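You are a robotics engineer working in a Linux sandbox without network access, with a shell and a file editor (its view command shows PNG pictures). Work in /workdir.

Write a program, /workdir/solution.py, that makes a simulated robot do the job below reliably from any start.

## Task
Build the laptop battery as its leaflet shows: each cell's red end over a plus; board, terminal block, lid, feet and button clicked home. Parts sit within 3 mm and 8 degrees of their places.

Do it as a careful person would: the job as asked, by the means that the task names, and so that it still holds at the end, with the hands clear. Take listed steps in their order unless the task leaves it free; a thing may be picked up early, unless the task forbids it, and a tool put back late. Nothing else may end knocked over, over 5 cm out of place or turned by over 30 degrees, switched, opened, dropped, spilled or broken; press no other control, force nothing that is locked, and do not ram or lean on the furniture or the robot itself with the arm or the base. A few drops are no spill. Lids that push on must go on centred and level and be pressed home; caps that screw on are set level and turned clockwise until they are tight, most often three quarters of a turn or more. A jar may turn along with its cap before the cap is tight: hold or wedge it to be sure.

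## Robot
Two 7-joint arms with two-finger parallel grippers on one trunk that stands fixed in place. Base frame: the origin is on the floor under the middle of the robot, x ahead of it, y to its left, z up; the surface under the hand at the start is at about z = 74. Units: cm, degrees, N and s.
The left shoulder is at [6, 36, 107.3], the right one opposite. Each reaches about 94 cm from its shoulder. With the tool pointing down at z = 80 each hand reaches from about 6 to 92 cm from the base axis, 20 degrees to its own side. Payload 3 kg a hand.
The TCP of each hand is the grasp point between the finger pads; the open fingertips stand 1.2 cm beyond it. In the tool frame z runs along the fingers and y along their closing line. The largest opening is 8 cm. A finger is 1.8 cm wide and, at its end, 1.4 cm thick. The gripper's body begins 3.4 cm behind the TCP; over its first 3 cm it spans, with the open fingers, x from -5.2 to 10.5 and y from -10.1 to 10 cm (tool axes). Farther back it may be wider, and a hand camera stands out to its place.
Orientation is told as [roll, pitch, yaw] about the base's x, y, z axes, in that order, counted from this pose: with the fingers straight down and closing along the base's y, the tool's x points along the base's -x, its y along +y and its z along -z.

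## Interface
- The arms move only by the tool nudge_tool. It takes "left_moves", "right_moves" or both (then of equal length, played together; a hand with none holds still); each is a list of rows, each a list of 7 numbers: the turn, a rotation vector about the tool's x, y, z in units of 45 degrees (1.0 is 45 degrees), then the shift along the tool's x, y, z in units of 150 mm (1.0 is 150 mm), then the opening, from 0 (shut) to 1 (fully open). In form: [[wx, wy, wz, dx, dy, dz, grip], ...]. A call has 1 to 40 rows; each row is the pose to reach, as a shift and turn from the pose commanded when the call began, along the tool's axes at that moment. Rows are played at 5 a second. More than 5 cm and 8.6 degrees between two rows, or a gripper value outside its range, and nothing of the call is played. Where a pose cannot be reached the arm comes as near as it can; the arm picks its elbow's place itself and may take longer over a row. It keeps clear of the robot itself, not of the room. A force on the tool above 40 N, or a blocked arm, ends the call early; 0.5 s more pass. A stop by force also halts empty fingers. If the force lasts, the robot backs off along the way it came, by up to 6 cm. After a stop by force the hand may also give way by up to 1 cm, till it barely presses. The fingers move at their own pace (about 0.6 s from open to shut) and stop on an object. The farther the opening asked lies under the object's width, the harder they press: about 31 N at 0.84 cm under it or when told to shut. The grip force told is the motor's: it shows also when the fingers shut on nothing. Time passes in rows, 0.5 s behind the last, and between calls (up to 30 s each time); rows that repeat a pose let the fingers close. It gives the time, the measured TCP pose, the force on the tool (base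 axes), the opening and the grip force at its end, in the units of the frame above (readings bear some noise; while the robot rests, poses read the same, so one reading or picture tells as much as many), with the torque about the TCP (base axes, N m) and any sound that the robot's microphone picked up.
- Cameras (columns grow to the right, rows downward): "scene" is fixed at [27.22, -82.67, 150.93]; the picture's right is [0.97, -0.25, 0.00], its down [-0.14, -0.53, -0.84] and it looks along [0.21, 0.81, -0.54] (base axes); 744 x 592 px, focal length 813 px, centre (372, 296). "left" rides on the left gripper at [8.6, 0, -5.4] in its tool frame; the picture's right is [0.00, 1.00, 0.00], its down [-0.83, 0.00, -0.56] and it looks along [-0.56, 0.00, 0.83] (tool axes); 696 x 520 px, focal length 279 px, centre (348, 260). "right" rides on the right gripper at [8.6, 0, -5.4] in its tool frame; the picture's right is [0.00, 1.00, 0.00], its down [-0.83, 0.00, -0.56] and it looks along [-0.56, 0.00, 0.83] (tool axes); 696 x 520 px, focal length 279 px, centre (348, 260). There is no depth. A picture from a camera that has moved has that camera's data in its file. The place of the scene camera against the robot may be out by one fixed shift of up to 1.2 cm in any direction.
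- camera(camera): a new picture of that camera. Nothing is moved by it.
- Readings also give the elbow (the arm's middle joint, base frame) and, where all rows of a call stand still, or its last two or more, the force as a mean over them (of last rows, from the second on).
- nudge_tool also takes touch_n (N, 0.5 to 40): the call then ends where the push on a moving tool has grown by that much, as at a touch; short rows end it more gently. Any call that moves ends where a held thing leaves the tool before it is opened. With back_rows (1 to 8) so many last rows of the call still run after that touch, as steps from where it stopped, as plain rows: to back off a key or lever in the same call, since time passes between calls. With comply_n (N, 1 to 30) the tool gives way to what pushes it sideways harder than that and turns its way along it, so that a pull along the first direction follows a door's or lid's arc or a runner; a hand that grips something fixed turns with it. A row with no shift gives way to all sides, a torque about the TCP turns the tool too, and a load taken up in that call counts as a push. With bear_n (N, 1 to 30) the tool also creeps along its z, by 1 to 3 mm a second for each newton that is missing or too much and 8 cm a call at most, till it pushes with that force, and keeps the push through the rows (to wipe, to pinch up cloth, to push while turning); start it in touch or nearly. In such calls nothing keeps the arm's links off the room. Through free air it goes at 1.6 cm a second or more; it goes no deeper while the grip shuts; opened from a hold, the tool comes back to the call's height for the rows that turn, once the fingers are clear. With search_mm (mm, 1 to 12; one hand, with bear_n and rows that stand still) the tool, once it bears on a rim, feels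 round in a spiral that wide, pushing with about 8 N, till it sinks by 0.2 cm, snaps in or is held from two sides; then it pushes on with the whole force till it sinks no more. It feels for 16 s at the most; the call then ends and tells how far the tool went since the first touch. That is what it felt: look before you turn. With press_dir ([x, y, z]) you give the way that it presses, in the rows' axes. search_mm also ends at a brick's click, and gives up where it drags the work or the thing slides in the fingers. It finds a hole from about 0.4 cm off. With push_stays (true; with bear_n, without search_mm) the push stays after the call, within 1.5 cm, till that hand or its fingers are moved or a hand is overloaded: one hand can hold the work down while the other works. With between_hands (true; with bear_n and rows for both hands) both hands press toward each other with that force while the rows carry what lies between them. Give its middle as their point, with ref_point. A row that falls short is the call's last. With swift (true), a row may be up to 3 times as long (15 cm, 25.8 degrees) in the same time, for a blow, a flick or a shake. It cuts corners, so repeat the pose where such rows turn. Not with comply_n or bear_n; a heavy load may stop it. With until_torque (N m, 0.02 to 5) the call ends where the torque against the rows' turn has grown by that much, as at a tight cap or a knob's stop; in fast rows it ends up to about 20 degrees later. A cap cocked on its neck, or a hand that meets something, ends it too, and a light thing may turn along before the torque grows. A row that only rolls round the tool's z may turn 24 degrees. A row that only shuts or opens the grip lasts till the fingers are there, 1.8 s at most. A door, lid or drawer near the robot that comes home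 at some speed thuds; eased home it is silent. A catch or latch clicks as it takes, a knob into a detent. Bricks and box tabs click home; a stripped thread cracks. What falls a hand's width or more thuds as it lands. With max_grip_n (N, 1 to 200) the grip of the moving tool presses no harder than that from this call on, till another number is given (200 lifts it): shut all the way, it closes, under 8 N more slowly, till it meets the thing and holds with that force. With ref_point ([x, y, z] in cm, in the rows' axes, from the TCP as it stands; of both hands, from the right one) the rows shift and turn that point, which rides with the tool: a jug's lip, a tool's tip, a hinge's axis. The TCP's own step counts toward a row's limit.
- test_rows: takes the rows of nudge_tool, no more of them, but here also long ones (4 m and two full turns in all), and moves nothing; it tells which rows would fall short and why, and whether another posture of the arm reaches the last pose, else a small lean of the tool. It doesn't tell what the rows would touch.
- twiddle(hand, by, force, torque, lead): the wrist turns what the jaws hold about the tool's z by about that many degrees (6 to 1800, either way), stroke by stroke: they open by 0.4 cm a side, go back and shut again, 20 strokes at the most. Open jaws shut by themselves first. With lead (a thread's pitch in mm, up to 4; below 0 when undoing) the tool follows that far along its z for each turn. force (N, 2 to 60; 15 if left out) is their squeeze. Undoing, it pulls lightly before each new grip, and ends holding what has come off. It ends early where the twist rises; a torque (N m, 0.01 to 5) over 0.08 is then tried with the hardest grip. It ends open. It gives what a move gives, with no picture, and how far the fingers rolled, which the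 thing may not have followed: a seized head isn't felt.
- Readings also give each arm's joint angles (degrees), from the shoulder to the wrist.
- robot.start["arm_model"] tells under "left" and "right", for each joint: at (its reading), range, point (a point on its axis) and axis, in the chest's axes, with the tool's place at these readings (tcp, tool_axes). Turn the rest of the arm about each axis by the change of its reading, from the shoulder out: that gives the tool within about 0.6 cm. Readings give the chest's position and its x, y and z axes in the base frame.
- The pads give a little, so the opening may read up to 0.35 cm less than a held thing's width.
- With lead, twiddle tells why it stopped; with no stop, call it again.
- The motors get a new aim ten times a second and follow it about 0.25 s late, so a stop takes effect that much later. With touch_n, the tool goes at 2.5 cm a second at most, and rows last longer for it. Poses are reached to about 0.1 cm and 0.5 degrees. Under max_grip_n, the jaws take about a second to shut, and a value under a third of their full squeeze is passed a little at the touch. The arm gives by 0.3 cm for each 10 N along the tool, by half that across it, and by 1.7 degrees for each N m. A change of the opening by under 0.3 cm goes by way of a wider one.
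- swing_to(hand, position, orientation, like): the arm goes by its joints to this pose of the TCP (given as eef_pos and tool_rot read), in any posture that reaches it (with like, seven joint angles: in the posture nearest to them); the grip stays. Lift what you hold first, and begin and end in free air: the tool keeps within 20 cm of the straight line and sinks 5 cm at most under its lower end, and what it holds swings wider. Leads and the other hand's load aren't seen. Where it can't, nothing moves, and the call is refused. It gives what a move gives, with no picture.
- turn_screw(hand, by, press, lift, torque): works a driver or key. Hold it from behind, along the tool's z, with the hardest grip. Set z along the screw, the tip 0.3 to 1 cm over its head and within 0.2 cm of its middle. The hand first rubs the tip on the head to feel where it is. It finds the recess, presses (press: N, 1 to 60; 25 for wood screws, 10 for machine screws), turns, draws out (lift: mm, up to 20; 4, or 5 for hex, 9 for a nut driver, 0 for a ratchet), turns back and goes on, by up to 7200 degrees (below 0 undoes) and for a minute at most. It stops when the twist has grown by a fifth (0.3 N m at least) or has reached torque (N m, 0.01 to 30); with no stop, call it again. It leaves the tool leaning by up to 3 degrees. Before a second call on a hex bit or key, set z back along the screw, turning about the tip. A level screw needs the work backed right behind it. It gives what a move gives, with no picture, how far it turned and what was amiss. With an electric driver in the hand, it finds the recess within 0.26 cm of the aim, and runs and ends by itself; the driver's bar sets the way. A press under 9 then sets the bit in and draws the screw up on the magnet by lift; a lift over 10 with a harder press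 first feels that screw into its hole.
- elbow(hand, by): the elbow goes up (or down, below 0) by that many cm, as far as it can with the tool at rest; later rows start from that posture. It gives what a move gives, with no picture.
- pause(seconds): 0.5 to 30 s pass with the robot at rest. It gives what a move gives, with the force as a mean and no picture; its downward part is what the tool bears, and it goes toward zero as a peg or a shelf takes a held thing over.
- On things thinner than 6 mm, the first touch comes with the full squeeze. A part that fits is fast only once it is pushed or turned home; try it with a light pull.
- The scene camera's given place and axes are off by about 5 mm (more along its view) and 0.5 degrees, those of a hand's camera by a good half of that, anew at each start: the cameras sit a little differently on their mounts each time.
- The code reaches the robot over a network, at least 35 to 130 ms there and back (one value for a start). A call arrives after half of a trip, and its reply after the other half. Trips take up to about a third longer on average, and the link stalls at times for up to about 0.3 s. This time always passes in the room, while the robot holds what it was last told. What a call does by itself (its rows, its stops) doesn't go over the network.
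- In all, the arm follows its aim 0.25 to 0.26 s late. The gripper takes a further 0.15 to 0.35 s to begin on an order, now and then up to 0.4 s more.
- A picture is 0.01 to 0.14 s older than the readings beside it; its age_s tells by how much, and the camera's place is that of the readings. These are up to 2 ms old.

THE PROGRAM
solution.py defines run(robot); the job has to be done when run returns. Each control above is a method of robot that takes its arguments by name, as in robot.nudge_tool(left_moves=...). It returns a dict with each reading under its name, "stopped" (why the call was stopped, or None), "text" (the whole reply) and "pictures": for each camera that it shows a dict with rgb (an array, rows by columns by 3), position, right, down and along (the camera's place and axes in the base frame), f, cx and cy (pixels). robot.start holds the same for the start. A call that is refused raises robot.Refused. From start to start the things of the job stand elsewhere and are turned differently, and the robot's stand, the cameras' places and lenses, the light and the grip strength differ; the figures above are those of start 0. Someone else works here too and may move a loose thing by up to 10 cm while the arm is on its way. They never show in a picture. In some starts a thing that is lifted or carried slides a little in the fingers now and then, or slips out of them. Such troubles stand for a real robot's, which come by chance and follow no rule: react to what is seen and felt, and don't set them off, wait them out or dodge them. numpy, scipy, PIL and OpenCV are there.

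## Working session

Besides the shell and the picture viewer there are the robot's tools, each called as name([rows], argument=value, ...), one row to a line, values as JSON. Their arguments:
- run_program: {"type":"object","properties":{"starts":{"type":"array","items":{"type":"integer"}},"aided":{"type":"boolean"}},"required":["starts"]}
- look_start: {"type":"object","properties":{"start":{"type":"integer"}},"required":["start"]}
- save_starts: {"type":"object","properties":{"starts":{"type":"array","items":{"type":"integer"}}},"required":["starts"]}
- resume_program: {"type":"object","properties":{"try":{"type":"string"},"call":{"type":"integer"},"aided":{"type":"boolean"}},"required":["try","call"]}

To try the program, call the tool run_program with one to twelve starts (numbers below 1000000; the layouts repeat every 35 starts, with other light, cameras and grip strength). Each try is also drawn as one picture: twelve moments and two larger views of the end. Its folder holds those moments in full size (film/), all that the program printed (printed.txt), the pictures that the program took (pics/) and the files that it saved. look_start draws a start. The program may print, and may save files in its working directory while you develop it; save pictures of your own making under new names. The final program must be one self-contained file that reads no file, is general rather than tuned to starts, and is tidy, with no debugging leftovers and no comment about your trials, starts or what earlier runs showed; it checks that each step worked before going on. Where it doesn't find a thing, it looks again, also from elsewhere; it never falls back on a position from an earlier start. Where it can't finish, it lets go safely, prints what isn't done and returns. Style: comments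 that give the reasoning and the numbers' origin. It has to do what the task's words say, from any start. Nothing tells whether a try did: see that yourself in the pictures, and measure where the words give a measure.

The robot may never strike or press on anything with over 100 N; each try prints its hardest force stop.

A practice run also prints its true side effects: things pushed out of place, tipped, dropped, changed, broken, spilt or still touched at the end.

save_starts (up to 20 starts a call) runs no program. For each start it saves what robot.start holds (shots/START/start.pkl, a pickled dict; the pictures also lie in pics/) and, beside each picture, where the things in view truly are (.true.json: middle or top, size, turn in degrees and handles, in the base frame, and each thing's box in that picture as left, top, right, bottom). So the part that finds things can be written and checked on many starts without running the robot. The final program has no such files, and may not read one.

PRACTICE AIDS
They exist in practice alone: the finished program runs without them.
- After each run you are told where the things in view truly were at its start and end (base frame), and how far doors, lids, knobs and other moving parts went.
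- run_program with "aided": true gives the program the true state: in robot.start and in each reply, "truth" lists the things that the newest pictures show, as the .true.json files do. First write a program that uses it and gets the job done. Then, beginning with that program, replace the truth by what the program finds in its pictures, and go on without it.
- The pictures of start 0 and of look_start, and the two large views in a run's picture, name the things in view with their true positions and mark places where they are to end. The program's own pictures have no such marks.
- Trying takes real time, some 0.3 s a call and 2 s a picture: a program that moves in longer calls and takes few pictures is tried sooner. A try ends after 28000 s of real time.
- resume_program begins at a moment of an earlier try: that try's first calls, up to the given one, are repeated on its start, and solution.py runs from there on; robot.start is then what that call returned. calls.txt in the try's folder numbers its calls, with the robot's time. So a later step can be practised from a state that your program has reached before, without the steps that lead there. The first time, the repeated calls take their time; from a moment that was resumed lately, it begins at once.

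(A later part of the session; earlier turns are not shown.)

```bash
cd /workdir && cat dev/src/70_bench.py dev/src/85_hand.py
```

```text
# ---------------------------------------------------------------------------
# The bench: what stands where
# ---------------------------------------------------------------------------

SURE = 0.42            # true things score this and more, look-alikes less
LIKELY = 0.3           # enough for a thing seen just where it is expected
SUSPECT = 0.2          # enough to go and look from close by
CLUTTER = 0.23         # where there are many edges, as in the tray, look-alikes score this much more


def first_line(places, strength, start):
    """Middle of the first long straight line beyond start, counted from the jig outward."""
    beyond = (places / start > 1) & (strength > 0.25)
    if not beyond.any():
        raise Setback("an edge of the table is not in view")
    close = beyond & (abs(places) < abs(places[beyond]).min() + 2.5)
    return np.average(places[close], weights=strength[close])


def table_edges(chart):
    """The table's left (at the wall), right and near edge; the jig is screwed on square to them."""
    across = np.percentile(chart.grain[abs(chart.ys) < 20, :, 0], 30, axis=0)
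    along = np.percentile(-chart.grain[:, abs(chart.xs) < 24, 0], 30, axis=1)
    # The kit's own long edges all lie nearer to the jig than these starts.
    return (first_line(chart.xs, across, -33), first_line(chart.xs, across, 22),
            first_line(chart.ys, along, -18))


def find_leaflet(chart, frame, views):
    """The leaflet, by its foot line: white behind it, and table before it and beside its ends."""
    whiteness = blur(np.clip(chart.tones[..., 2], 0, 0.08), 1.5)
    inside = np.c_[np.linspace(-1, 1, 15) * (LEAFLET.half[0] - 1), np.full(15, 0.7)]
    outside = np.r_[inside[1:-1] * [1, -1], inside[[0, -1]] * [1.1, 1]]
    feet = plane_grid(inv(chart.origin) @ frame, (-25, 25), (8, 30), 0.4)[..., :2].reshape(-1, 1, 2)

    def contrast(yaw):
        white, table = (sample(whiteness, (feet + points @ turn(z=yaw)[:2, :2].T) / chart.pitch)
                        for points in (inside, outside))
        return (white - table).mean(1)

    yaw = max(range(-25, 26), key=lambda yaw: contrast(yaw).max())
    foot = chart.origin @ shift(*feet[contrast(yaw).argmax(), 0], 0.5) @ turn(z=yaw)
    guess = foot @ LEAFLET.postures[0] @ shift(y=LEAFLET.half[1])
    leaflet = fit(LEAFLET, guess, views, lying_slack(LEAFLET, guess, 0.6, 0.1, 0.7, 1.0))
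    if leaflet.support < SURE:
        raise Setback("the leaflet is not in view")
    return leaflet


def within(places, solids, margin=0.0):
    """Which places lie, seen from above, inside one of these level boxes."""
    inside = np.zeros(len(places), bool)
    for middle, half in solids:
        level = np.c_[places[:, :2], np.full(len(places), middle[2, 3])]
        inside |= (abs(carry(inv(middle), level)) < half + margin).all(1)
    return inside


class Bench:
    """The room around the tray, the parts that lie about and those that are built in."""

    def __init__(self, views, tray):
        self.frame = tray
        self.hosts = {TRAY: tray}  # what parts are built into; the lid joins it later
        chart = Chart(views, tray, (-55, 45), (-35, 34), 0.25)
        self.left, self.right, self.near = table_edges(chart)
        leaflet = find_leaflet(chart, tray, views).pose
        x, y, z = LEAFLET.half
        foot = shift(*carry(leaflet, (0, -y, 0))) @ turn(z=yaw_of(leaflet))
        self.under_leaflet = box(foot, (-x, x), (0, 30), (-1, 1))
        # The wall and the leaflet with its prop, which the hand cannot pass over.
        self.tall = [box(tray, (self.left - 20, self.left), (-90, 90), (-50, 120)),
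                     box(leaflet, (-x, x), (-y, y), (-12, z))]
        self.table = box(tray, (self.left, 90), (self.near, 90), (-4, 0))
        self.jig = box(tray, (-15.6, 15.6), (-4.6, 4.6), (0, 0.8))
        self.shell = [box(tray, x, y, (0, top)) for x, y, top in TRAY_BUILD]
        # Another kit lies on the next table; a cell can roll onto the low rims of its first things.
        self.next_rims = box(tray, (self.right + 7, self.right + 12), (self.near, 32), (0, 0.45))
        next_kit = box(tray, (self.right + 12, 90), (self.near, 90), (0, 2))
        self.fixtures = [self.jig, self.next_rims, next_kit, *self.shell]
        self.trivets = {}          # boxes of the low things that parts may stand on, by kind
        self.slots = []            # poses in which the stand holds a board
        self.slot_walls = []
        self.loose, self.built = [], {}
        self.covered = False       # whether the lid may hide what is in the tray

    def seat_pose(self, seat):
        return self.hosts[seat.host] @ shift(*seat.place)

    def empty_seats(self, kind):
        return [seat for seat in SEATS
                if seat.kind is kind and seat.host in self.hosts and seat not in self.built]

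    def uncovered(self, seat):
        return not self.covered or LID in (seat.host, seat.kind)

    def seat_under(self, part):
        """(seat, the part's pose in it) if the part already stands in an empty seat of its own."""
        for seat, twin in itertools.product(self.empty_seats(part.kind), part.kind.twins):
            pose = self.seat_pose(seat) @ twin
            miss = difference(pose, part.pose)
            askew = norm(miss[3:])
            if part.kind.axis is not None:
                askew = angle_between(pose[:3, part.kind.axis], part.pose[:3, part.kind.axis])
            if norm(miss[:2]) < 0.3 and abs(miss[2]) < seat.entry and askew < 10:
                return seat, pose
        return None

    def things(self, but=()):
        """Boxes of all that stands on the table."""
        parts = [part.solid for part in (*self.loose, *self.built.values()) if part not in but]
        return [*self.fixtures, *self.trivets.values(), *self.slot_walls, *parts]

    def top(self):
        """The height of the tallest of them."""
        return max(middle[2, 3] + abs(middle[2, :3]) @ half for middle, half in self.things())

    def has_room(self, part, others=()):
        """Whether a part can be there at all: the jig's orange corners look much like the button."""
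        taken = [other.solid for other in (*self.loose, *self.built.values(), *others)]
        room = gaps([part.kernel], [self.table, *self.fixtures, *self.trivets.values(), *taken]).min()
        return room > -0.05 or bool(self.seat_under(part))

    def screens(self, but=None):
        """What can hide a part in the tray or in the stand; the tray's depths are too dark to count."""
        depths = box(self.frame, (-13.6, 13.6), (-2.9, 2.9), (0, 1.45))
        return [depths, *self.shell, *self.slot_walls,
                *((part.pose, 0.9 * part.kind.half) for part in self.built.values() if part is not but)]

    def sweep(self, views, around=None, radius=0.0):
        """These views, to be searched around a place or else over the whole table."""
        x, y = (self.left, self.right + 15), (self.near - 1, 32)
        if around is not None:
            u, v, _ = carry(inv(self.frame), around)
            x, y = (u - radius, u + radius), (v - radius, v + radius)
        return Sweep(views, self.frame, x, y)

    def from_edge(self, places):
        return carry(inv(self.frame), places)[..., 1] - self.near

    def on_jig(self, part):
        return within(part.place[None], [self.jig])[0]

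    def slotted(self, part):
        return part.kind is BOARD and part.pose[2, 2] > 0.5 and within(part.place[None], self.slot_walls)[0]

    def in_clutter(self, part):
        return within(part.place[None], [self.jig, self.next_rims])[0]

    def credit(self, part):
        """Its score, less what a look-alike would gain at its place; few of those stand right in a seat."""
        return part.score - CLUTTER * self.in_clutter(part) / (2 if self.seat_under(part) else 1)

    def on_table(self, places):
        """Which of these places are on the table top itself."""
        u, v, _ = carry(inv(self.frame), places).T
        return ((self.left + 0.7 < u) & (u < self.right + 7) & (v > self.near)
                & ~within(places, [self.under_leaflet, self.jig]))

    def find_trivets(self, sweep):
        """The cell rest with its pegs, and the stand with its five slots. Both are loose and may be moved."""
        for kind, top in ((REST, 0.65), (STAND, 0.5)):
            x, y, z = kind.half
            known = [self.trivets[kind][0] @ shift(z=z - top / 2)] if kind in self.trivets else []
            guesses = known + [pose for _, pose in sweep.guesses(kind, UPRIGHT, 0.0, self.on_table, 3)]
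            found = [fit(kind, guess, nearest_views(sweep.views, place_of(guess)),
                         lying_slack(kind, guess, 0.3, 0, 0, 1)) for guess in guesses]
            best = max(filter(sweep.shows_whole, found), key=lambda part: part.score, default=None)
            if best is None or best.score < (SURE if known else LIKELY):
                continue
            base = best.pose @ shift(z=-z)
            self.trivets[kind] = box(base, (-x, x), (-y, y), (0, top))
            if kind is STAND:
                middles = [base @ shift(along) for along in (-8, -4, 0, 4, 8)]
                self.slots = [middle @ shift(z=top + BOARD.half[2]) for middle in middles]
                self.slot_walls = [box(middle, (-0.5, 0.5), (-2.8, 2.8), (0, 1.2)) for middle in middles]

    def at_rest(self, kind, guess, views):
        """The part near this pose: level on the table or in its slot, unless something props it up."""
        screens = self.screens()
        lean = 2.0 if kind is LID else 6.0
        level = levelled(guess)
        slotted = self.slotted(Part(kind, level))
        level[2, 3] = self.frame[2, 3] + kind.extent(level) + STAND.size[2] * slotted
        flat = fit(kind, level, views, lying_slack(kind, level, 0.3, 0.02, 0.1, lean / 2), screens)
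        room = gaps([flat.solid], self.things()).min()
        if room > 0.5:
            return flat
        propped = fit(kind, guess, views, lying_slack(kind, guess, 0.3, 0.3, lean, lean / 2), screens)
        return flat if (slotted or room > -0.25) and flat.support > propped.support - 0.06 else propped

    def refit(self, kind, guess, views):
        """The same, the right way round; a rough guess may mislead about that, so it is asked twice."""
        part = self.at_rest(kind, right_way_round(kind, guess, views, self.screens()), views)
        pose = right_way_round(kind, part.pose, views, self.screens())
        return part if np.allclose(pose, part.pose) else self.at_rest(kind, pose, views)

    def candidates(self, kind, sweep, count, fallen):
        """The best fit at each likely spot, the likeliest first; `fallen` also tries unusual rests."""
        floors = [(0.0, self.on_table), (0.5, lambda places: within(places, self.trivets.values(), 2.0))]
        if fallen:
            floors += [(height, lambda places: within(places, [self.jig], 1.0))
                       for height in (0.8, 1.4, 2.0, 2.6, 3.2)]
            floors += [(0.3, lambda places: within(places, [self.next_rims], 1.0))]
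        berths = [(1.0, slot) for slot in self.slots if kind is BOARD]
        berths += [(0.35, self.seat_pose(seat)) for seat in self.empty_seats(kind) if fallen]
        guesses = [(score, pose) for score, pose in berths if sweep.covers(place_of(pose))]
        if kind is LID and fallen:
            guesses += [(1.0, pose) for view in sweep.views for pose in lids_by_label(view)]
        for posture in kind.postures if fallen or kind is PLATE else kind.postures[:1]:
            for floor, allowed in floors:
                guesses += sweep.guesses(kind, posture, floor, allowed, 4 + 3 * count)
        guesses = [pose for _, pose in sorted(guesses, key=lambda guess: -guess[0])]
        while guesses:
            spot = place_of(guesses[0])
            here = [norm((place_of(guess) - spot)[:2]) < 1.5 for guess in guesses]
            views = nearest_views(sweep.views, spot)
            if views:
                fits = [self.refit(kind, guess, views) for guess in itertools.compress(guesses, here)]
                yield max(fits, key=lambda part: part.score)
            guesses = [guess for guess, tried in zip(guesses, here) if not tried]

    def missing(self, kind):
        known = [*self.loose, *self.built.values()]
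        return sum(seat.kind is kind for seat in SEATS) - sum(part.kind is kind for part in known)

    def suspects(self, kind, sweep, fallen):
        """Fits that may be the parts of this kind that are not accounted for, the best first."""
        count, sure, doubtful = self.missing(kind), [], []
        for part in itertools.islice(self.candidates(kind, sweep, count, fallen), 12 + 4 * count):
            if part.score > SUSPECT and self.has_room(part, sure):
                (sure if part.score > SURE and not self.in_clutter(part) else doubtful).append(part)
            if len(sure) == count:
                break
        return sorted(sure + doubtful, key=self.credit, reverse=True)[:count + 3]

    def closer(self, part, views):
        """The part as close views show it; it may have toppled or lean, or the first fit may have erred."""
        def worth(one):
            return self.has_room(one) * (one.score + 0.04 * (one is same))

        kind = part.kind
        sweep = self.sweep(views, part.place, max(kind.half) + 2.5)
        same = self.refit(kind, part.pose, views)
        best = max([same, *itertools.islice(self.candidates(kind, sweep, 0, True), 3)], key=worth)
        if len(kind.postures) > 1:
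            same, lengthwise = best, np.eye(3)[np.argmax(kind.size)]
            best = max([same, *(self.refit(kind, same.pose @ turn(*roll * lengthwise), views)
                                for roll in (-45, -22, 22, 45))], key=worth)
        if not self.has_room(best) or best.score < LIKELY:
            return None
        if kind.marked_face:
            as_is, flipped = (mark_evidence(kind, best.pose @ flip, views, self.screens()) for flip in FLIPS)
            best.pose = best.pose @ FLIPS[int(flipped > as_is + 0.1)]
        return best

    def still_there(self, part, views, lean=0.3, up=0.03):
        """The part as these views show it, or None if it is not where it was or not the same way round."""
        screens = self.screens(but=part)
        least = SURE if part.kind is LID else LIKELY  # slid along itself, the lid keeps most of its edges
        for aside in (0.15, 0.04):  # with more freedom, a fit can stray to a neighbour's edges
            slack = lying_slack(part.kind, part.pose, aside, up, lean, 2.0)
            seen = fit(part.kind, part.pose, views, slack, screens)
            same_way = np.allclose(right_way_round(part.kind, seen.pose, views, screens), seen.pose)
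            dbg('THERE', part.kind.name, part in self.built.values(), len(views), lean, difference(part.pose, seen.pose), seen.support, seen.tint, same_way)
            if norm((seen.place - part.place)[:2]) < 0.3:
                return seen if same_way and seen.score > least else None
        return None

    def forget_moved(self, views):
        """Strike out the parts that these views ought to show and do not."""
        def gone(part):
            above = [view for view in nearest_views(views, part.place, 3)
                     if angle_between(view.eye - part.place, UP) < 35]
            return bool(above) and self.still_there(part, above) is None

        self.loose = [part for part in self.loose if not gone(part)]
        self.built = {seat: part for seat, part in self.built.items()
                      if not (self.uncovered(seat) and gone(part))}


# ---------------------------------------------------------------------------
# Looking around
# ---------------------------------------------------------------------------

# Where the idle right hand waits, and where the left one looks for the tray from: the first
# view covers the table before the left shoulder, the others what lies around that.
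RIGHT_HAND_REST = ((42, -40, 108), (18, -70, 108))
FIRST_LOOKS = ((55, 22, 100), (66, 24, 104), (48, 34, 102), (52, 4, 104), (66, 4, 106))
# Camera along and above the tray, yaw and pitch: turning and tipping the hand separates
# the camera's mounting error from the tray's place.
CALIBRATION_VIEWS = ((-8, 15, -85, 0), (-3, 17, -85, 24), (0, 16, 0, 0), (3, 17, 75, 24), (8, 15, 75, 0))
SEARCH_ORDER = (LID, CELL, BLOCK, BUTTON, BOARD, FOOT, PLATE)  # the plainest to see first


class Scout:
    """Moves the left hand through free air and keeps the picture of the bench up to date."""

    def __init__(self, robot):
        self.robot = robot
        self.arm = Arm(robot, "left")
        self.camera = Camera(inv(self.arm.pose) @ camera_pose(robot.start["pictures"]["left"]))
        self.bench = self.planner = None
        self.held = None           # the part in the hand, with its pose in the tool's frame

    def look(self):
        picture = self.robot.camera(camera="left")["pictures"]["left"]
        return View(picture, self.arm.pose, self.arm.width, self.camera)

    def go(self, goal, step=4.0, rest=0):
        stopped = self.arm.move(goal, step, rest)
        if stopped or norm(difference(goal, self.arm.pose)[:3]) > 1.5:
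            raise Setback(f"the hand did not arrive ({stopped or 'out of reach'})")

    def rise(self, extra=0.0):
        """Straight up to the travelling height. After a push, the first move can fall short of it."""
        hover = self.planner.hover(self.arm.aim, load_of(self.arm.aim, self.held), extra)
        for _ in range(3):
            if self.arm.pose[2, 3] > hover[2, 3] - 0.3:
                return
            stopped = self.arm.move(hover, step=1.3, rest=1)
            if stopped:
                raise Setback(f"the hand did not rise ({stopped})")

    def follow(self, goal, landing):
        """Go there from the arm's present posture; return whether there was a way.

        With the upper arm upright, the joints can take another course than foreseen,
        so the rest of the way is checked again at each stop.
        """
        arm, planner = self.arm, self.planner
        route = planner.route(arm.aim, [arm.joints], goal, landing, self.held)
        for index, tool in enumerate(route.way if route else ()):
            if index and not planner.followable(arm.joints, [arm.aim, *route.way[index:], landing]):
                return False
            self.go(tool, route.step, rest=2 if tool is goal else 0)
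        return route is not None and planner.wall_room(arm.joints) > -0.5

    def travel(self, goal, landing=None):
        """Go there around the wall and the leaflet; return whether there was a way.

        Where the elbow would swing into the wall, the arm first changes its posture at the hub.
        """
        arm, landing = self.arm, goal if landing is None else landing
        self.rise()
        if self.follow(goal, landing):
            return True
        now, then = (arm.coordinates(tool)[6] for tool in (arm.aim, goal))
        for yaw in (now, (now + then) / 2):
            hub = arm.untwisted(self.planner.hub, np.zeros(3), yaw)
            postures = [arm.posture(hub, swivel) for swivel in SWIVELS]
            onward = self.planner.route(hub, postures, goal, landing, self.held)
            for _ in range(4 if onward and self.follow(hub, hub) else 0):
                arm.take_posture(onward.joints)
                if self.follow(goal, landing):
                    return True
        return False

    def look_from(self, eye, yaw, pitch):
        tool = tool_pose((0, 0, 0), yaw, pitch)
        self.go(shift(*eye - carry(tool, CAMERA_AT)) @ tool, rest=2)
        return self.look()

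    def look_at(self, place, offset, yaws=None):
        """A view of this place from about this offset, with as little turning of the hand as will do."""
        self.arm.opening = FULL_OPENING
        now = self.arm.coordinates(self.arm.aim)[6]
        yaws = yaws or [now + change for change in (0, 30, -30, 60, -60, 90, -90, 135, -135, 180)]
        for tool in itertools.islice(self.planner.viewpoints(place, offset, yaws), 12):
            if self.travel(tool):
                break
        return self.look()

    def views_around(self, place, height, spread, sides):
        return [self.look_at(place, carry(turn(z=yaw), (spread, 0, height))) for yaw in sides]

    def feel_tray(self, tray):
        """The tray's frame at the height that the fingertips feel; pictures miss it by up to 0.1 cm."""
        tool = tool_pose(carry(tray, (-2.2, 0, RIB_TOP + TIP)), yaw_of(tray) + 90)
        self.arm.opening = 0.0
        self.go(shift(z=1.5) @ tool, step=1.5, rest=2)
        touched = self.arm.move(shift(z=-0.5) @ tool, step=0.1, touch_n=TOUCH)
        miss = self.arm.pose[2, 3] - tool[2, 3]
        dbg('FELT', miss, self.arm.pose[2, 3] - TIP - 74, tray[2, 3] - 74)
        self.go(shift(z=6) @ tool)
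        self.arm.opening = FULL_OPENING
        if not touched or abs(miss) > 0.3:
            raise Setback("the tray is not where the pictures put it")
        return shift(z=miss) @ tray

    def find_tray(self):
        """The tray's frame and the views taken of it; this also calibrates the camera."""
        for position in FIRST_LOOKS:
            self.go(tool_pose(position, 0, 10), rest=2)
            views = [self.look()]
            tray = spot_tray(views[0])
            if tray is None:
                continue
            try:
                views += [self.look_from(carry(tray, (x, 0, z)), yaw_of(tray) + 90 + yaw, pitch)
                          for x, z, yaw, pitch in CALIBRATION_VIEWS]
                tray = self.feel_tray(calibrate(views[1:], tray))
                return calibrate(views[1:], tray, keep_height=True), views
            except Setback as trouble:
                print(f"Looking for the tray again: {trouble}.")
        raise Setback("the tray was not found")

    def explore(self):
        """Find the tray, then from above it the room around, and only then look for the parts."""
        idle = Arm(self.robot, "right")
        for position in RIGHT_HAND_REST:
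            idle.move(tool_pose(position))
        tray, views = self.find_tray()
        self.camera.table_tone = table_tone(views, tray)
        for height in (29, 33, 24):
            views += [self.look_from(carry(tray, (x, y, height)), yaw_of(tray) + 90 + yaw, pitch)
                      for x, y, yaw, pitch in ((-12, 0, 75, 0), (4, -15, 0, 18))]
            try:
                self.bench = Bench(views, tray)
                break
            except Setback as trouble:
                print(f"Looking at the room again: {trouble}.")
        else:
            raise Setback("the room around the tray could not be made out")
        self.planner = Planner(self.arm, self.bench)
        sweep = self.bench.sweep(views + self.survey(24))
        self.bench.find_trivets(sweep)
        self.take_stock(sweep, LIKELY, fallen=False)

    def survey(self, height):
        """Views of the whole table, close enough together to see each part from nearly above."""
        bench, views = self.bench, []
        rows, ahead = (bench.near + 5, -4, 12), yaw_of(bench.frame) + 90
        for column, x in enumerate(np.linspace(bench.right - 6, bench.left + 14, 4)):
            for y in rows[::-1] if column % 2 else rows:
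                views.append(self.look_at(carry(bench.frame, (x, y, 0)), height * UP, [ahead]))
        return views

    def examine(self, part):
        """The part as it looks from close by on its four sides, in a list that is empty if it is not there."""
        height = 16 + max(part.kind.half) / 2
        sides = yaw_of(part.pose @ QUARTER_TURNS[face_up(part.pose)]) + np.arange(0, 360, 90)
        seen = self.bench.closer(part, self.views_around(part.place, height, 8, sides))
        dbg('EXAMINED', part.kind.name, part.place, part.score, *((seen.place, seen.pose[:3, 2], seen.score) if seen else ()))
        return [seen] if seen else []

    def take_stock(self, sweep, least, fallen):
        """Enter the missing parts that these views show; doubtful ones only if there are no better."""
        bench = self.bench
        for kind in filter(bench.missing, SEARCH_ORDER):
            count, found = bench.missing(kind), []
            for part in bench.suspects(kind, sweep, fallen):
                if sum(bench.credit(one) > SURE for one in found) < count and bench.has_room(part, found):
                    seen = self.examine(part) if fallen or part.score < SURE else [part]
                    found += [one for one in seen if bench.credit(one) > least and bench.has_room(one, found)]
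            bench.loose += sorted(found, key=bench.credit, reverse=True)[:count]

    def sweeps(self, near):
        """Ever more thorough looks, around this place and then over the whole table, each with the
        credit that a find needs. What has not turned up elsewhere by the last one may well be doubtful."""
        bench, spot = self.bench, np.append(near[:2], self.bench.frame[2, 3])
        yield bench.sweep(self.views_around(spot, 21, 6, (0, 120, 240)), spot, 15), LIKELY
        yield bench.sweep(self.survey(24)), LIKELY
        yield bench.sweep(self.survey(19)), SUSPECT

    def search(self, near):
        """Look until every part is accounted for, in whatever posture it has come to rest."""
        for sweep, least in self.sweeps(near):
            self.bench.find_trivets(sweep)
            self.bench.forget_moved(sweep.views)
            self.take_stock(sweep, least, fallen=True)
            if not any(map(self.bench.missing, SEARCH_ORDER)):
                return
```

```bash
cd /workdir && cat dev/src/10_geometry.py dev/src/20_kinds.py dev/src/40_views.py
```

```text
"""Build the laptop battery in its leaflet's order: plates, cells, board, block, lid, feet, button.

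The left hand does the whole job, guided by its own camera.

1. It finds the tray by its six red pluses, calibrates the camera on them and feels the tray's height.
2. It maps the table, the wall and the leaflet, and finds each part by fitting its edges to several views.
3. For each seat it plans a grip that has room at both ends of the move. A part that lies badly is first
   stood up, set down elsewhere or drawn out.
4. Each part is looked at before it is gripped, in the fingers and in its seat. Then the fingertips feel
   its height, and a part with a catch has to be heard to click.
5. After any setback the hand puts down what it holds, looks for what is missing and plans anew.

Lengths are in cm, angles in degrees and forces in N. The tray's frame lies on the table under the middle
pair of pluses, with x towards the terminal end (the robot's right) and y away from the robot.
"""

import itertools
from dataclasses import dataclass, replace
from functools import cache, cached_property

import cv2
import numpy as np
from numpy.linalg import inv, norm
from scipy.optimize import least_squares
from scipy.spatial.transform import Rotation


class Setback(Exception):
    """A step did not work; the caller looks again and tries anew."""


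# ---------------------------------------------------------------------------
# Geometry. Poses are 4 x 4 matrices.
# ---------------------------------------------------------------------------

UP = np.array([0.0, 0.0, 1.0])


def shift(x=0.0, y=0.0, z=0.0):
    pose = np.eye(4)
    pose[:3, 3] = x, y, z
    return pose


def turn(x=0.0, y=0.0, z=0.0):
    """The pose that turns by this rotation vector."""
    pose = np.eye(4)
    pose[:3, :3] = cv2.Rodrigues(np.radians([x, y, z]))[0]
    return pose


def nudged(pose, change):
    """The pose shifted by change[:3] and turned by change[3:], in its own axes."""
    return pose @ shift(*change[:3]) @ turn(*change[3:])


def difference(pose, other):
    """The change for which nudged(pose, change) gives other."""
    step = inv(pose) @ other
    return np.r_[step[:3, 3], Rotation.from_matrix(step[:3, :3]).as_rotvec(degrees=True)]


def place_of(pose):
    return pose[:3, 3]


def yaw_of(pose):
    return np.degrees(np.arctan2(pose[1, 0], pose[0, 0]))


def carry(pose, points):
    """Points given in the pose's frame, told in the outer frame."""
    return np.asarray(points, float) @ pose[:3, :3].T + pose[:3, 3]


def unit(vectors):
    return vectors / np.maximum(norm(vectors, axis=-1, keepdims=True), 1e-9)


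def angle_between(a, b):
    return np.degrees(np.arctan2(norm(np.cross(a, b)), np.dot(a, b)))


def swing(a, b):
    """The shortest rotation vector that takes direction a to direction b."""
    return unit(np.cross(a, b)) * angle_between(a, b)


QUARTER_TURNS = (turn(), turn(x=90), turn(x=-90), turn(y=90), turn(y=-90), turn(y=180))


def face_up(pose):
    """Which of the quarter turns brings the frame's z nearest to upright."""
    return int(np.argmax([(pose @ quarter)[2, 2] for quarter in QUARTER_TURNS]))


def levelled(pose):
    """The nearest pose that has an axis exactly upright."""
    place, top = place_of(pose), (pose @ QUARTER_TURNS[face_up(pose)])[:3, 2]
    return shift(*place) @ turn(*swing(top, UP)) @ shift(*-place) @ pose


def wrap(degrees):
    return (degrees + 180.0) % 360.0 - 180.0


def box(pose, x, y, z):
    """The box with these (low, high) spans in the pose's frame, as (middle pose, half sizes)."""
    spans = np.array([x, y, z], float)
    return pose @ shift(*spans.mean(1)), abs(spans[:, 1] - spans[:, 0]) / 2


def corners(solid):
    middle, half = solid
    return carry(middle, np.array(list(itertools.product((-1, 1), repeat=3))) * half)


def gaps(these, those):
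    """Gap between each of these boxes and each of those (below 0: overlap), by separating axes."""
    a, half_a = (np.array(column) for column in zip(*these))
    b, half_b = (np.array(column) for column in zip(*those))
    relative = inv(a)[:, None] @ b[None]
    axes_b = relative[..., :3, :3].swapaxes(-1, -2)
    axes_a = np.broadcast_to(np.eye(3), axes_b.shape)
    mixed = np.cross(axes_a[..., :, None, :], axes_b[..., None, :, :]).reshape(len(a), len(b), 9, 3)
    axes = unit(np.concatenate([axes_a, axes_b, mixed + 1e-7], axis=2))
    apart = abs(axes @ relative[..., :3, 3:])
    reach_a = abs(axes) @ half_a[:, None, :, None]
    reach_b = abs(axes @ relative[..., :3, :3]) @ half_b[None, :, :, None]
    return (apart - reach_a - reach_b).max(axis=(2, 3))


# ---------------------------------------------------------------------------
# What the things look like. Sizes and marks were measured in close pictures;
# each frame sits at the thing's middle, with z up as it is built in.
# ---------------------------------------------------------------------------

# Tints: log(red / green) and log(blue / green), counted from those of the table top.
GREEN, RED, ORANGE = (-0.62, -0.12), (0.95, 0.0), (0.55, -0.55)
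BLUE, PALE_BLUE, GREY, WHITE = (-0.3, 0.4), (-0.18, 0.25), (-0.07, 0.13), (-0.04, 0.06)

UPRIGHT = np.eye(4)
HALF_TURNS = (UPRIGHT, turn(z=180))
ALL_HALF_TURNS = HALF_TURNS + (turn(x=180), turn(y=180))
FLIPS = (UPRIGHT, turn(x=180))
TOPPLED = (turn(y=90), turn(y=-90))


def rectangle(x, y):
    return np.array([(x[0], y[0]), (x[1], y[0]), (x[1], y[1]), (x[0], y[1])], float)


def circle(radius):
    angles = np.linspace(0, 2 * np.pi, 32, endpoint=False)
    return radius * np.c_[np.cos(angles), np.sin(angles)]


def sides_of(outline, height):
    """Start, end and outward normal of each side of a counter-clockwise outline."""
    points = np.c_[outline, np.full(len(outline), height)]
    return [(a, b, unit(np.cross(b - a, UP))) for a, b in zip(points, np.roll(points, -1, 0))]


# An edge is (start, end, normal of one face, normal of the other, whether it shows as a line
# also where it is not part of the silhouette).
def prism(outline, height):
    sides = sides_of(outline, -height / 2)
    edges = [(a, b, out, -UP, True) for a, b, out in sides]
    edges += [(a, b, out, UP, True) for a, b, out in sides_of(outline, height / 2)]
    return edges + [(a, a + height * UP, out, sides[i - 1][2], len(outline) == 4)
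                    for i, (a, _, out) in enumerate(sides)]


def cuboid(x, y, z):
    return prism(rectangle((-x / 2, x / 2), (-y / 2, y / 2)), z)


def drawn(outline, height):
    """A mark on the upper face."""
    return [(a, b, UP, UP, True) for a, b, _ in sides_of(outline, height)]


def band(outline, height):
    """A line around the sides."""
    return [(a, b, out, out, True) for a, b, out in sides_of(outline, height)]


def turned(edges, *turns):
    return [(*carry(pose, edge[:4]), edge[4]) for pose in turns for edge in edges]


@dataclass(eq=False)
class Kind:
    """The shape and looks of one sort of thing, and how it may be gripped."""
    name: str
    size: tuple
    tints: tuple
    edges: list                   # where pictures show them, which rounded corners and blur shift a little
    postures: tuple = (UPRIGHT,)  # how it can rest, the usual way first
    twins: tuple = HALF_TURNS     # turns after which it fits its place just as well
    axis: int = None              # the axis of a round thing
    pinch: tuple = (1,)           # along which of its axes the fingers have room at its place
    bite: float = 0.0             # how far below its top the fingertips can reach there
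    marked_face: int = 0          # 1 or -1 where only a mark on its top or bottom tells the two apart
    mark: float = 0.0             # the roughness halfway between a plain face and that one
    tinted_at: tuple = (-0.6, -0.2, 0.2, 0.6)  # shares of its half sizes where its tints are looked for

    @cached_property
    def half(self):
        return np.array(self.size) / 2

    @cached_property
    def dots(self):
        """Points along the edges: place, direction, the two faces' normals, whether always shown."""
        spacing = 0.14 + max(self.size) / 120
        dots = []
        for a, b, one, other, line in self.edges:
            count = max(1, round(norm(b - a) / spacing))
            dots += [(a + (b - a) * (i + 0.5) / count, unit(b - a), (one, other), line)
                     for i in range(count)]
        return [np.array(column) for column in zip(*dots)]

    @cached_property
    def core(self):
        """Points well inside it, which any view sees in its tints."""
        return np.array(list(itertools.product(self.tinted_at, repeat=3))) * self.half

    def likeness(self, tones):
        """1 for its own tints, falling to 0; strong tints vary more with the light."""
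        return np.max([np.exp(-0.5 * ((tones[..., 1:] - tint) ** 2).sum(-1)
                              / (0.05 + 0.3 * norm(tint)) ** 2) for tint in self.tints], axis=0)

    def extent(self, pose, direction=UP):
        """How far it reaches from its middle along this direction."""
        share = abs(direction @ pose[:3, :3]) * self.half
        if self.axis is None:
            return share.sum()
        return share[self.axis] + norm(np.delete(share, self.axis))


# The outline of the metal strip on both faces of a plate.
NICKEL = [(0.5, -2.2), (0.5, -1.2), (0.26, -1.2), (0.26, 1.2), (0.5, 1.2), (0.5, 2.2)]
NICKEL = np.r_[NICKEL, np.negative(NICKEL)]
LID_TOP = 0.63         # above the lid's middle
LABEL = rectangle((-3.22, 6.02), (-2.12, 2.12))
TRAY_RIM = 1.93        # above the table, like all heights in the tray's frame
RIB_TOP = 1.79         # of the rib between the two rows of cells
CHIPS = [rectangle((-0.68, 0.17), (y - 0.5, y + 0.5)) for y in (-1.0, 1.0)]
GOLD_FINGERS = [rectangle((0.4, 0.88), (y - 0.11, y + 0.11)) for y in np.linspace(-1.8, 1.8, 10)]
BOARD_PRINT = turned([edge for mark in CHIPS + GOLD_FINGERS for edge in drawn(mark, 0.08)],
                     *(twin @ turn(y=90) for twin in HALF_TURNS))
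# Spans and top of the tray's floor, ribs, two sockets and walls, and of the jig's corners.
TRAY_BUILD = [((-13.6, 13.6), (-2.9, 2.9), 1.1), ((-13.6, 9.0), (-0.72, 0.72), RIB_TOP),
              ((10.0, 10.7), (-2.5, 2.5), 1.7), ((11.66, 13.2), (-2.03, 2.03), 1.7),
              *(((-13.6, 13.6), (2.66 * side, 2.9 * side), TRAY_RIM) for side in (-1, 1)),
              *(((13.3 * end, 14.4 * end), (-3.6, 3.6), TRAY_RIM) for end in (-1, 1)),
              *(((11.6 * end, 14.4 * end), (2.9 * side, 3.6 * side), 1.8)
                for end in (-1, 1) for side in (-1, 1))]
# The middles of the pluses on the tray's floor, and the outline of one.
PLUSES = np.array([(x, y, 1.12) for x in (-7.2, 0.0, 7.2) for y in (-1.7, 1.7)])
PLUS = np.concatenate([carry(turn(z=yaw), [(0.6, -0.17, 0), (0.6, 0.17, 0), (0.17, 0.17, 0)])
                       for yaw in (0, 90, 180, 270)])

PLATE = Kind("contact plate", (0.48, 5.2, 1.86), (WHITE,),
             cuboid(0.49, 5.17, 1.81) + turned(drawn(NICKEL, 0.24), *TOPPLED),
             (UPRIGHT, turn(y=90)), ALL_HALF_TURNS, pinch=(0, 1), bite=0.85)
CELL = Kind("cell", (6.5, 1.8, 1.8), (GREEN, RED),
            turned(prism(circle(0.905), 6.44) + band(circle(0.905), 2.17), turn(y=90)),
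            twins=(UPRIGHT,), axis=0, bite=1.72)
BOARD = Kind("board", (0.2, 4.4, 1.8), (GREEN,), cuboid(0.16, 4.38, 1.76) + BOARD_PRINT,
             (UPRIGHT, turn(y=90)), bite=0.75, tinted_at=(-0.8, 0.0, 0.8))
BLOCK = Kind("terminal block", (1.0, 3.6, 2.35), (BLUE,), cuboid(1.0, 3.6, 2.23),
             (UPRIGHT, turn(y=90), turn(x=90)), bite=1.1, marked_face=1, mark=0.1)
LID = Kind("lid", (27.2, 5.8, 1.26), (GREY,),
           cuboid(27.16, 5.78, 1.22) + drawn(LABEL, LID_TOP)
           + drawn(rectangle((-7.51, -4.89), (-0.82, 0.82)), 0.91)   # the button's socket
           + drawn(rectangle((-7.24, -5.16), (-0.54, 0.54)), 0.89)
           + drawn(rectangle((11.84, 12.97), (-1.88, 1.88)), 0.6),   # the window
           twins=(UPRIGHT,), bite=1.0)
SOCKET_AT, SOCKET_LENGTH = (-6.2, 0.0, LID_TOP), 2.62
FOOT = Kind("foot", (1.6, 1.6, 0.95), (GREY,), prism(circle(0.79), 0.92),
            (UPRIGHT, turn(y=90)), tuple(turn(z=yaw) for yaw in range(0, 360, 45)),
            axis=2, pinch=(0, 1), bite=0.65, marked_face=-1, mark=0.03)
BUTTON = Kind("button", (2.0, 1.0, 1.26), (ORANGE,), cuboid(2.0, 1.0, 1.18),
              (UPRIGHT, turn(x=90), turn(y=90)), pinch=(1, 0), bite=0.7, marked_face=1, mark=0.015)
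TRAY = Kind("tray", (27.2, 5.8, 2 * TRAY_RIM), (GREY,),
            drawn(rectangle((-13.56, 13.64), (-2.9, 2.9)), TRAY_RIM - 0.03)
            + drawn(rectangle((-13.29, 13.37), (-2.66, 2.66)), TRAY_RIM)
            + drawn(rectangle((11.66, 13.2), (-2.03, 2.03)), 1.68)   # the block's socket
            + [edge for plus in PLUSES for edge in drawn((PLUS + plus)[:, :2], plus[2])])
STAND = Kind("board stand", (20.0, 7.0, 0.5), (PALE_BLUE,), cuboid(19.9, 6.9, 0.5))
REST = Kind("cell rest", (8.4, 24.0, 0.4), (WHITE,), cuboid(8.4, 24.0, 0.4))
LEAFLET = Kind("leaflet", (42.0, 29.7, 0.3), (WHITE,), cuboid(42.0, 29.7, 0.3), (turn(x=60),))


@dataclass(eq=False)
class Seat:
    """Where a part belongs, in the frame of what it is built into."""
    kind: Kind
    host: Kind
    place: tuple
    entry: float           # how high above its place it first meets its neighbours
    fall: float = 0.03     # from how high above it the part finds the rest of the way alone
    click: bool = False


LID_SEAT = Seat(LID, TRAY, (0.04, 0, 2.63), 1.5, click=True)
# The leaflet's steps. A cell's frame has x towards its red end, and so towards its plus.
SEATS = [*(Seat(PLATE, TRAY, (x, 0, 2.03), 0.85) for x in (-12.97, -5.78, 1.4, 8.58)),
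         *(Seat(CELL, TRAY, (x, y, 2.0), 1.9, 0.95) for x in (-9.4, -2.2, 5.0) for y in (1.67, -1.67)),
         Seat(BOARD, TRAY, (10.36, 0, 2.0), 0.75, 0.45, click=True),
         Seat(BLOCK, TRAY, (12.44, 0, 2.28), 0.75, click=True),
         LID_SEAT,
         *(Seat(FOOT, LID, (x, 0, LID_TOP + 0.48), 0.6, click=True) for x in (-10.8, 8.4)),
         Seat(BUTTON, LID, (-6.2, 0, LID_TOP + 0.63), 0.35, click=True)]


# ---------------------------------------------------------------------------
# Pictures
# ---------------------------------------------------------------------------

# Takes (red, green, blue) to (brightness, red - green, blue - green).
OPPONENT = np.array([[0.25, 1, 0], [0.5, -1, -1], [0.25, 0, 1]], np.float32)


def sample(image, pixels):
    """Bilinear values of the image at an array of (column, row) places; 0 outside it."""
    flat = pixels.reshape(-1, 2).astype(np.float32)
    width = 1024  # cv2.remap takes maps of fewer than 32767 rows and columns
    padded = np.pad(flat, ((0, width - len(flat) % width), (0, 0))).reshape(-1, width, 2)
    values = cv2.remap(image, padded, None, cv2.INTER_LINEAR)
    depth = image.shape[2:]
    return values.reshape(-1, *depth)[:len(flat)].reshape(*pixels.shape[:-1], *depth)


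def blur(image, sigma):
    return cv2.GaussianBlur(image, (0, 0), sigma)


def slopes(image):
    """Change per pixel along the columns and along the rows."""
    return (cv2.Sobel(image, cv2.CV_32F, 1, 0, scale=1 / 8),
            cv2.Sobel(image, cv2.CV_32F, 0, 1, scale=1 / 8))


def ramp(value, low, high):
    return np.clip((value - low) / (high - low), 0.0, 1.0)


def peaks(score, radius, least, count):
    """(row, column) of the highest local maxima."""
    score = score.astype(np.float32)
    around = cv2.dilate(score, np.ones((2 * radius + 1,) * 2, np.uint8))
    found = np.argwhere((score >= around) & (score > least))
    return [tuple(at) for at in found[np.argsort(-score[tuple(found.T)])][:count]]


def plane_grid(frame, x, y, pitch):
    """Points of the frame's xy plane: x grows along the columns, y along the rows."""
    xs, ys = np.meshgrid(np.arange(x[0], x[1] + 1e-6, pitch), np.arange(y[0], y[1] + 1e-6, pitch))
    return carry(frame, np.dstack([xs, ys, np.zeros_like(xs)]))


def camera_pose(picture):
    """The camera's pose as the picture tells it, with its rounded axes made square again."""
    pose = shift(*picture["position"])
    axes = np.c_[picture["right"], picture["down"], picture["along"]]
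    pose[:3, :3] = Rotation.from_matrix(axes).as_matrix()
    return pose


def tones_of(rgb):
    """Log brightness, log(red / green), log(blue / green): a shadow changes only the first."""
    return np.log(rgb + 8) @ OPPONENT


def behind(eye, points, solids):
    """Which of the points one of these boxes hides from the eye."""
    middles, halves = (np.array(column) for column in zip(*solids))
    into = inv(middles)[:, :3]
    start = into @ np.append(eye, 1)
    rays = into[..., :3] @ (points - eye).T + 1e-9
    near, far = (-halves - start)[..., None] / rays, (halves - start)[..., None] / rays
    enters, leaves = np.minimum(near, far).max(1), np.maximum(near, far).min(1)
    return ((enters < leaves) & (enters < 1) & (leaves > 0)).any(0)


@dataclass
class Camera:
    mount: np.ndarray        # its pose in the tool's frame
    table_tone: float = 0.0  # tones are counted from the table's, which takes out light and colour cast


class View:
    """A picture of the hand camera, with the tool's pose and opening when it was taken."""

    def __init__(self, picture, tool, opening, camera):
        # Sixteen bits keep what smoothing the grain gains, in half the memory of floats.
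        self.fine_rgb = blur(np.array(picture["rgb"], np.uint16) * 256, 0.6)
        self.focal = picture["f"]
        self.centre = np.array([picture["cx"], picture["cy"]]) - 0.5
        self.tool, self.camera = tool, camera
        self.fingers = finger_boxes(tool, opening)

    @property
    def eye(self):
        return place_of(self.tool @ self.camera.mount)

    def project(self, points):
        local = carry(inv(self.tool @ self.camera.mount), points)
        return local[..., :2] / np.maximum(local[..., 2:], 0.01) * self.focal + self.centre

    def locate(self, points, pixels):
        """The pose of a flat thing whose points show at these pixels."""
        _, rotation, place = cv2.solvePnP(points, (pixels - self.centre) / self.focal, np.eye(3), None)
        return self.tool @ self.camera.mount @ shift(*place[:, 0]) @ turn(*np.degrees(rotation[:, 0]))

    @cached_property
    def framed(self):
        mask = np.zeros(self.fine_rgb.shape[:2], np.uint8)
        mask[6:-44, 6:-6] = 1  # the gripper's body can fill the last rows
        return mask

    @cached_property
    def unhidden(self):
        """1 where the hand's own fingers are not in the way."""
        mask = self.framed.copy()
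        for solid in self.fingers:
            outline = cv2.convexHull(self.project(corners(solid)).round().astype(np.int32))
            cv2.fillConvexPoly(mask, outline, 0)
        return cv2.erode(mask, np.ones((7, 7), np.uint8))

    def shows(self, points):
        """Which of these points lie in the picture, clear of the fingers."""
        return sample(self.unhidden, self.project(points)) > 0

    def worth(self, points):
        """How much it tells about these points of a level plane: most where it looks straight down."""
        rays = np.float32(self.eye - points)
        distance = np.sqrt(np.einsum("...i,...i", rays, rays))
        return self.shows(points) * (rays[..., 2] / distance) ** 10 / distance

    def sees(self, points, screens=()):
        """Like shows, but exact also between the fingers, and with other boxes in the way."""
        return (sample(self.framed, self.project(points)) > 0) & ~behind(
            self.eye, points, [*self.fingers, *screens])

    def rgb_at(self, points):
        return sample(self.fine_rgb, self.project(points)) / np.float32(256)

    def tones_at(self, points):
        return tones_of(self.rgb_at(points)) - self.camera.table_tone
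```

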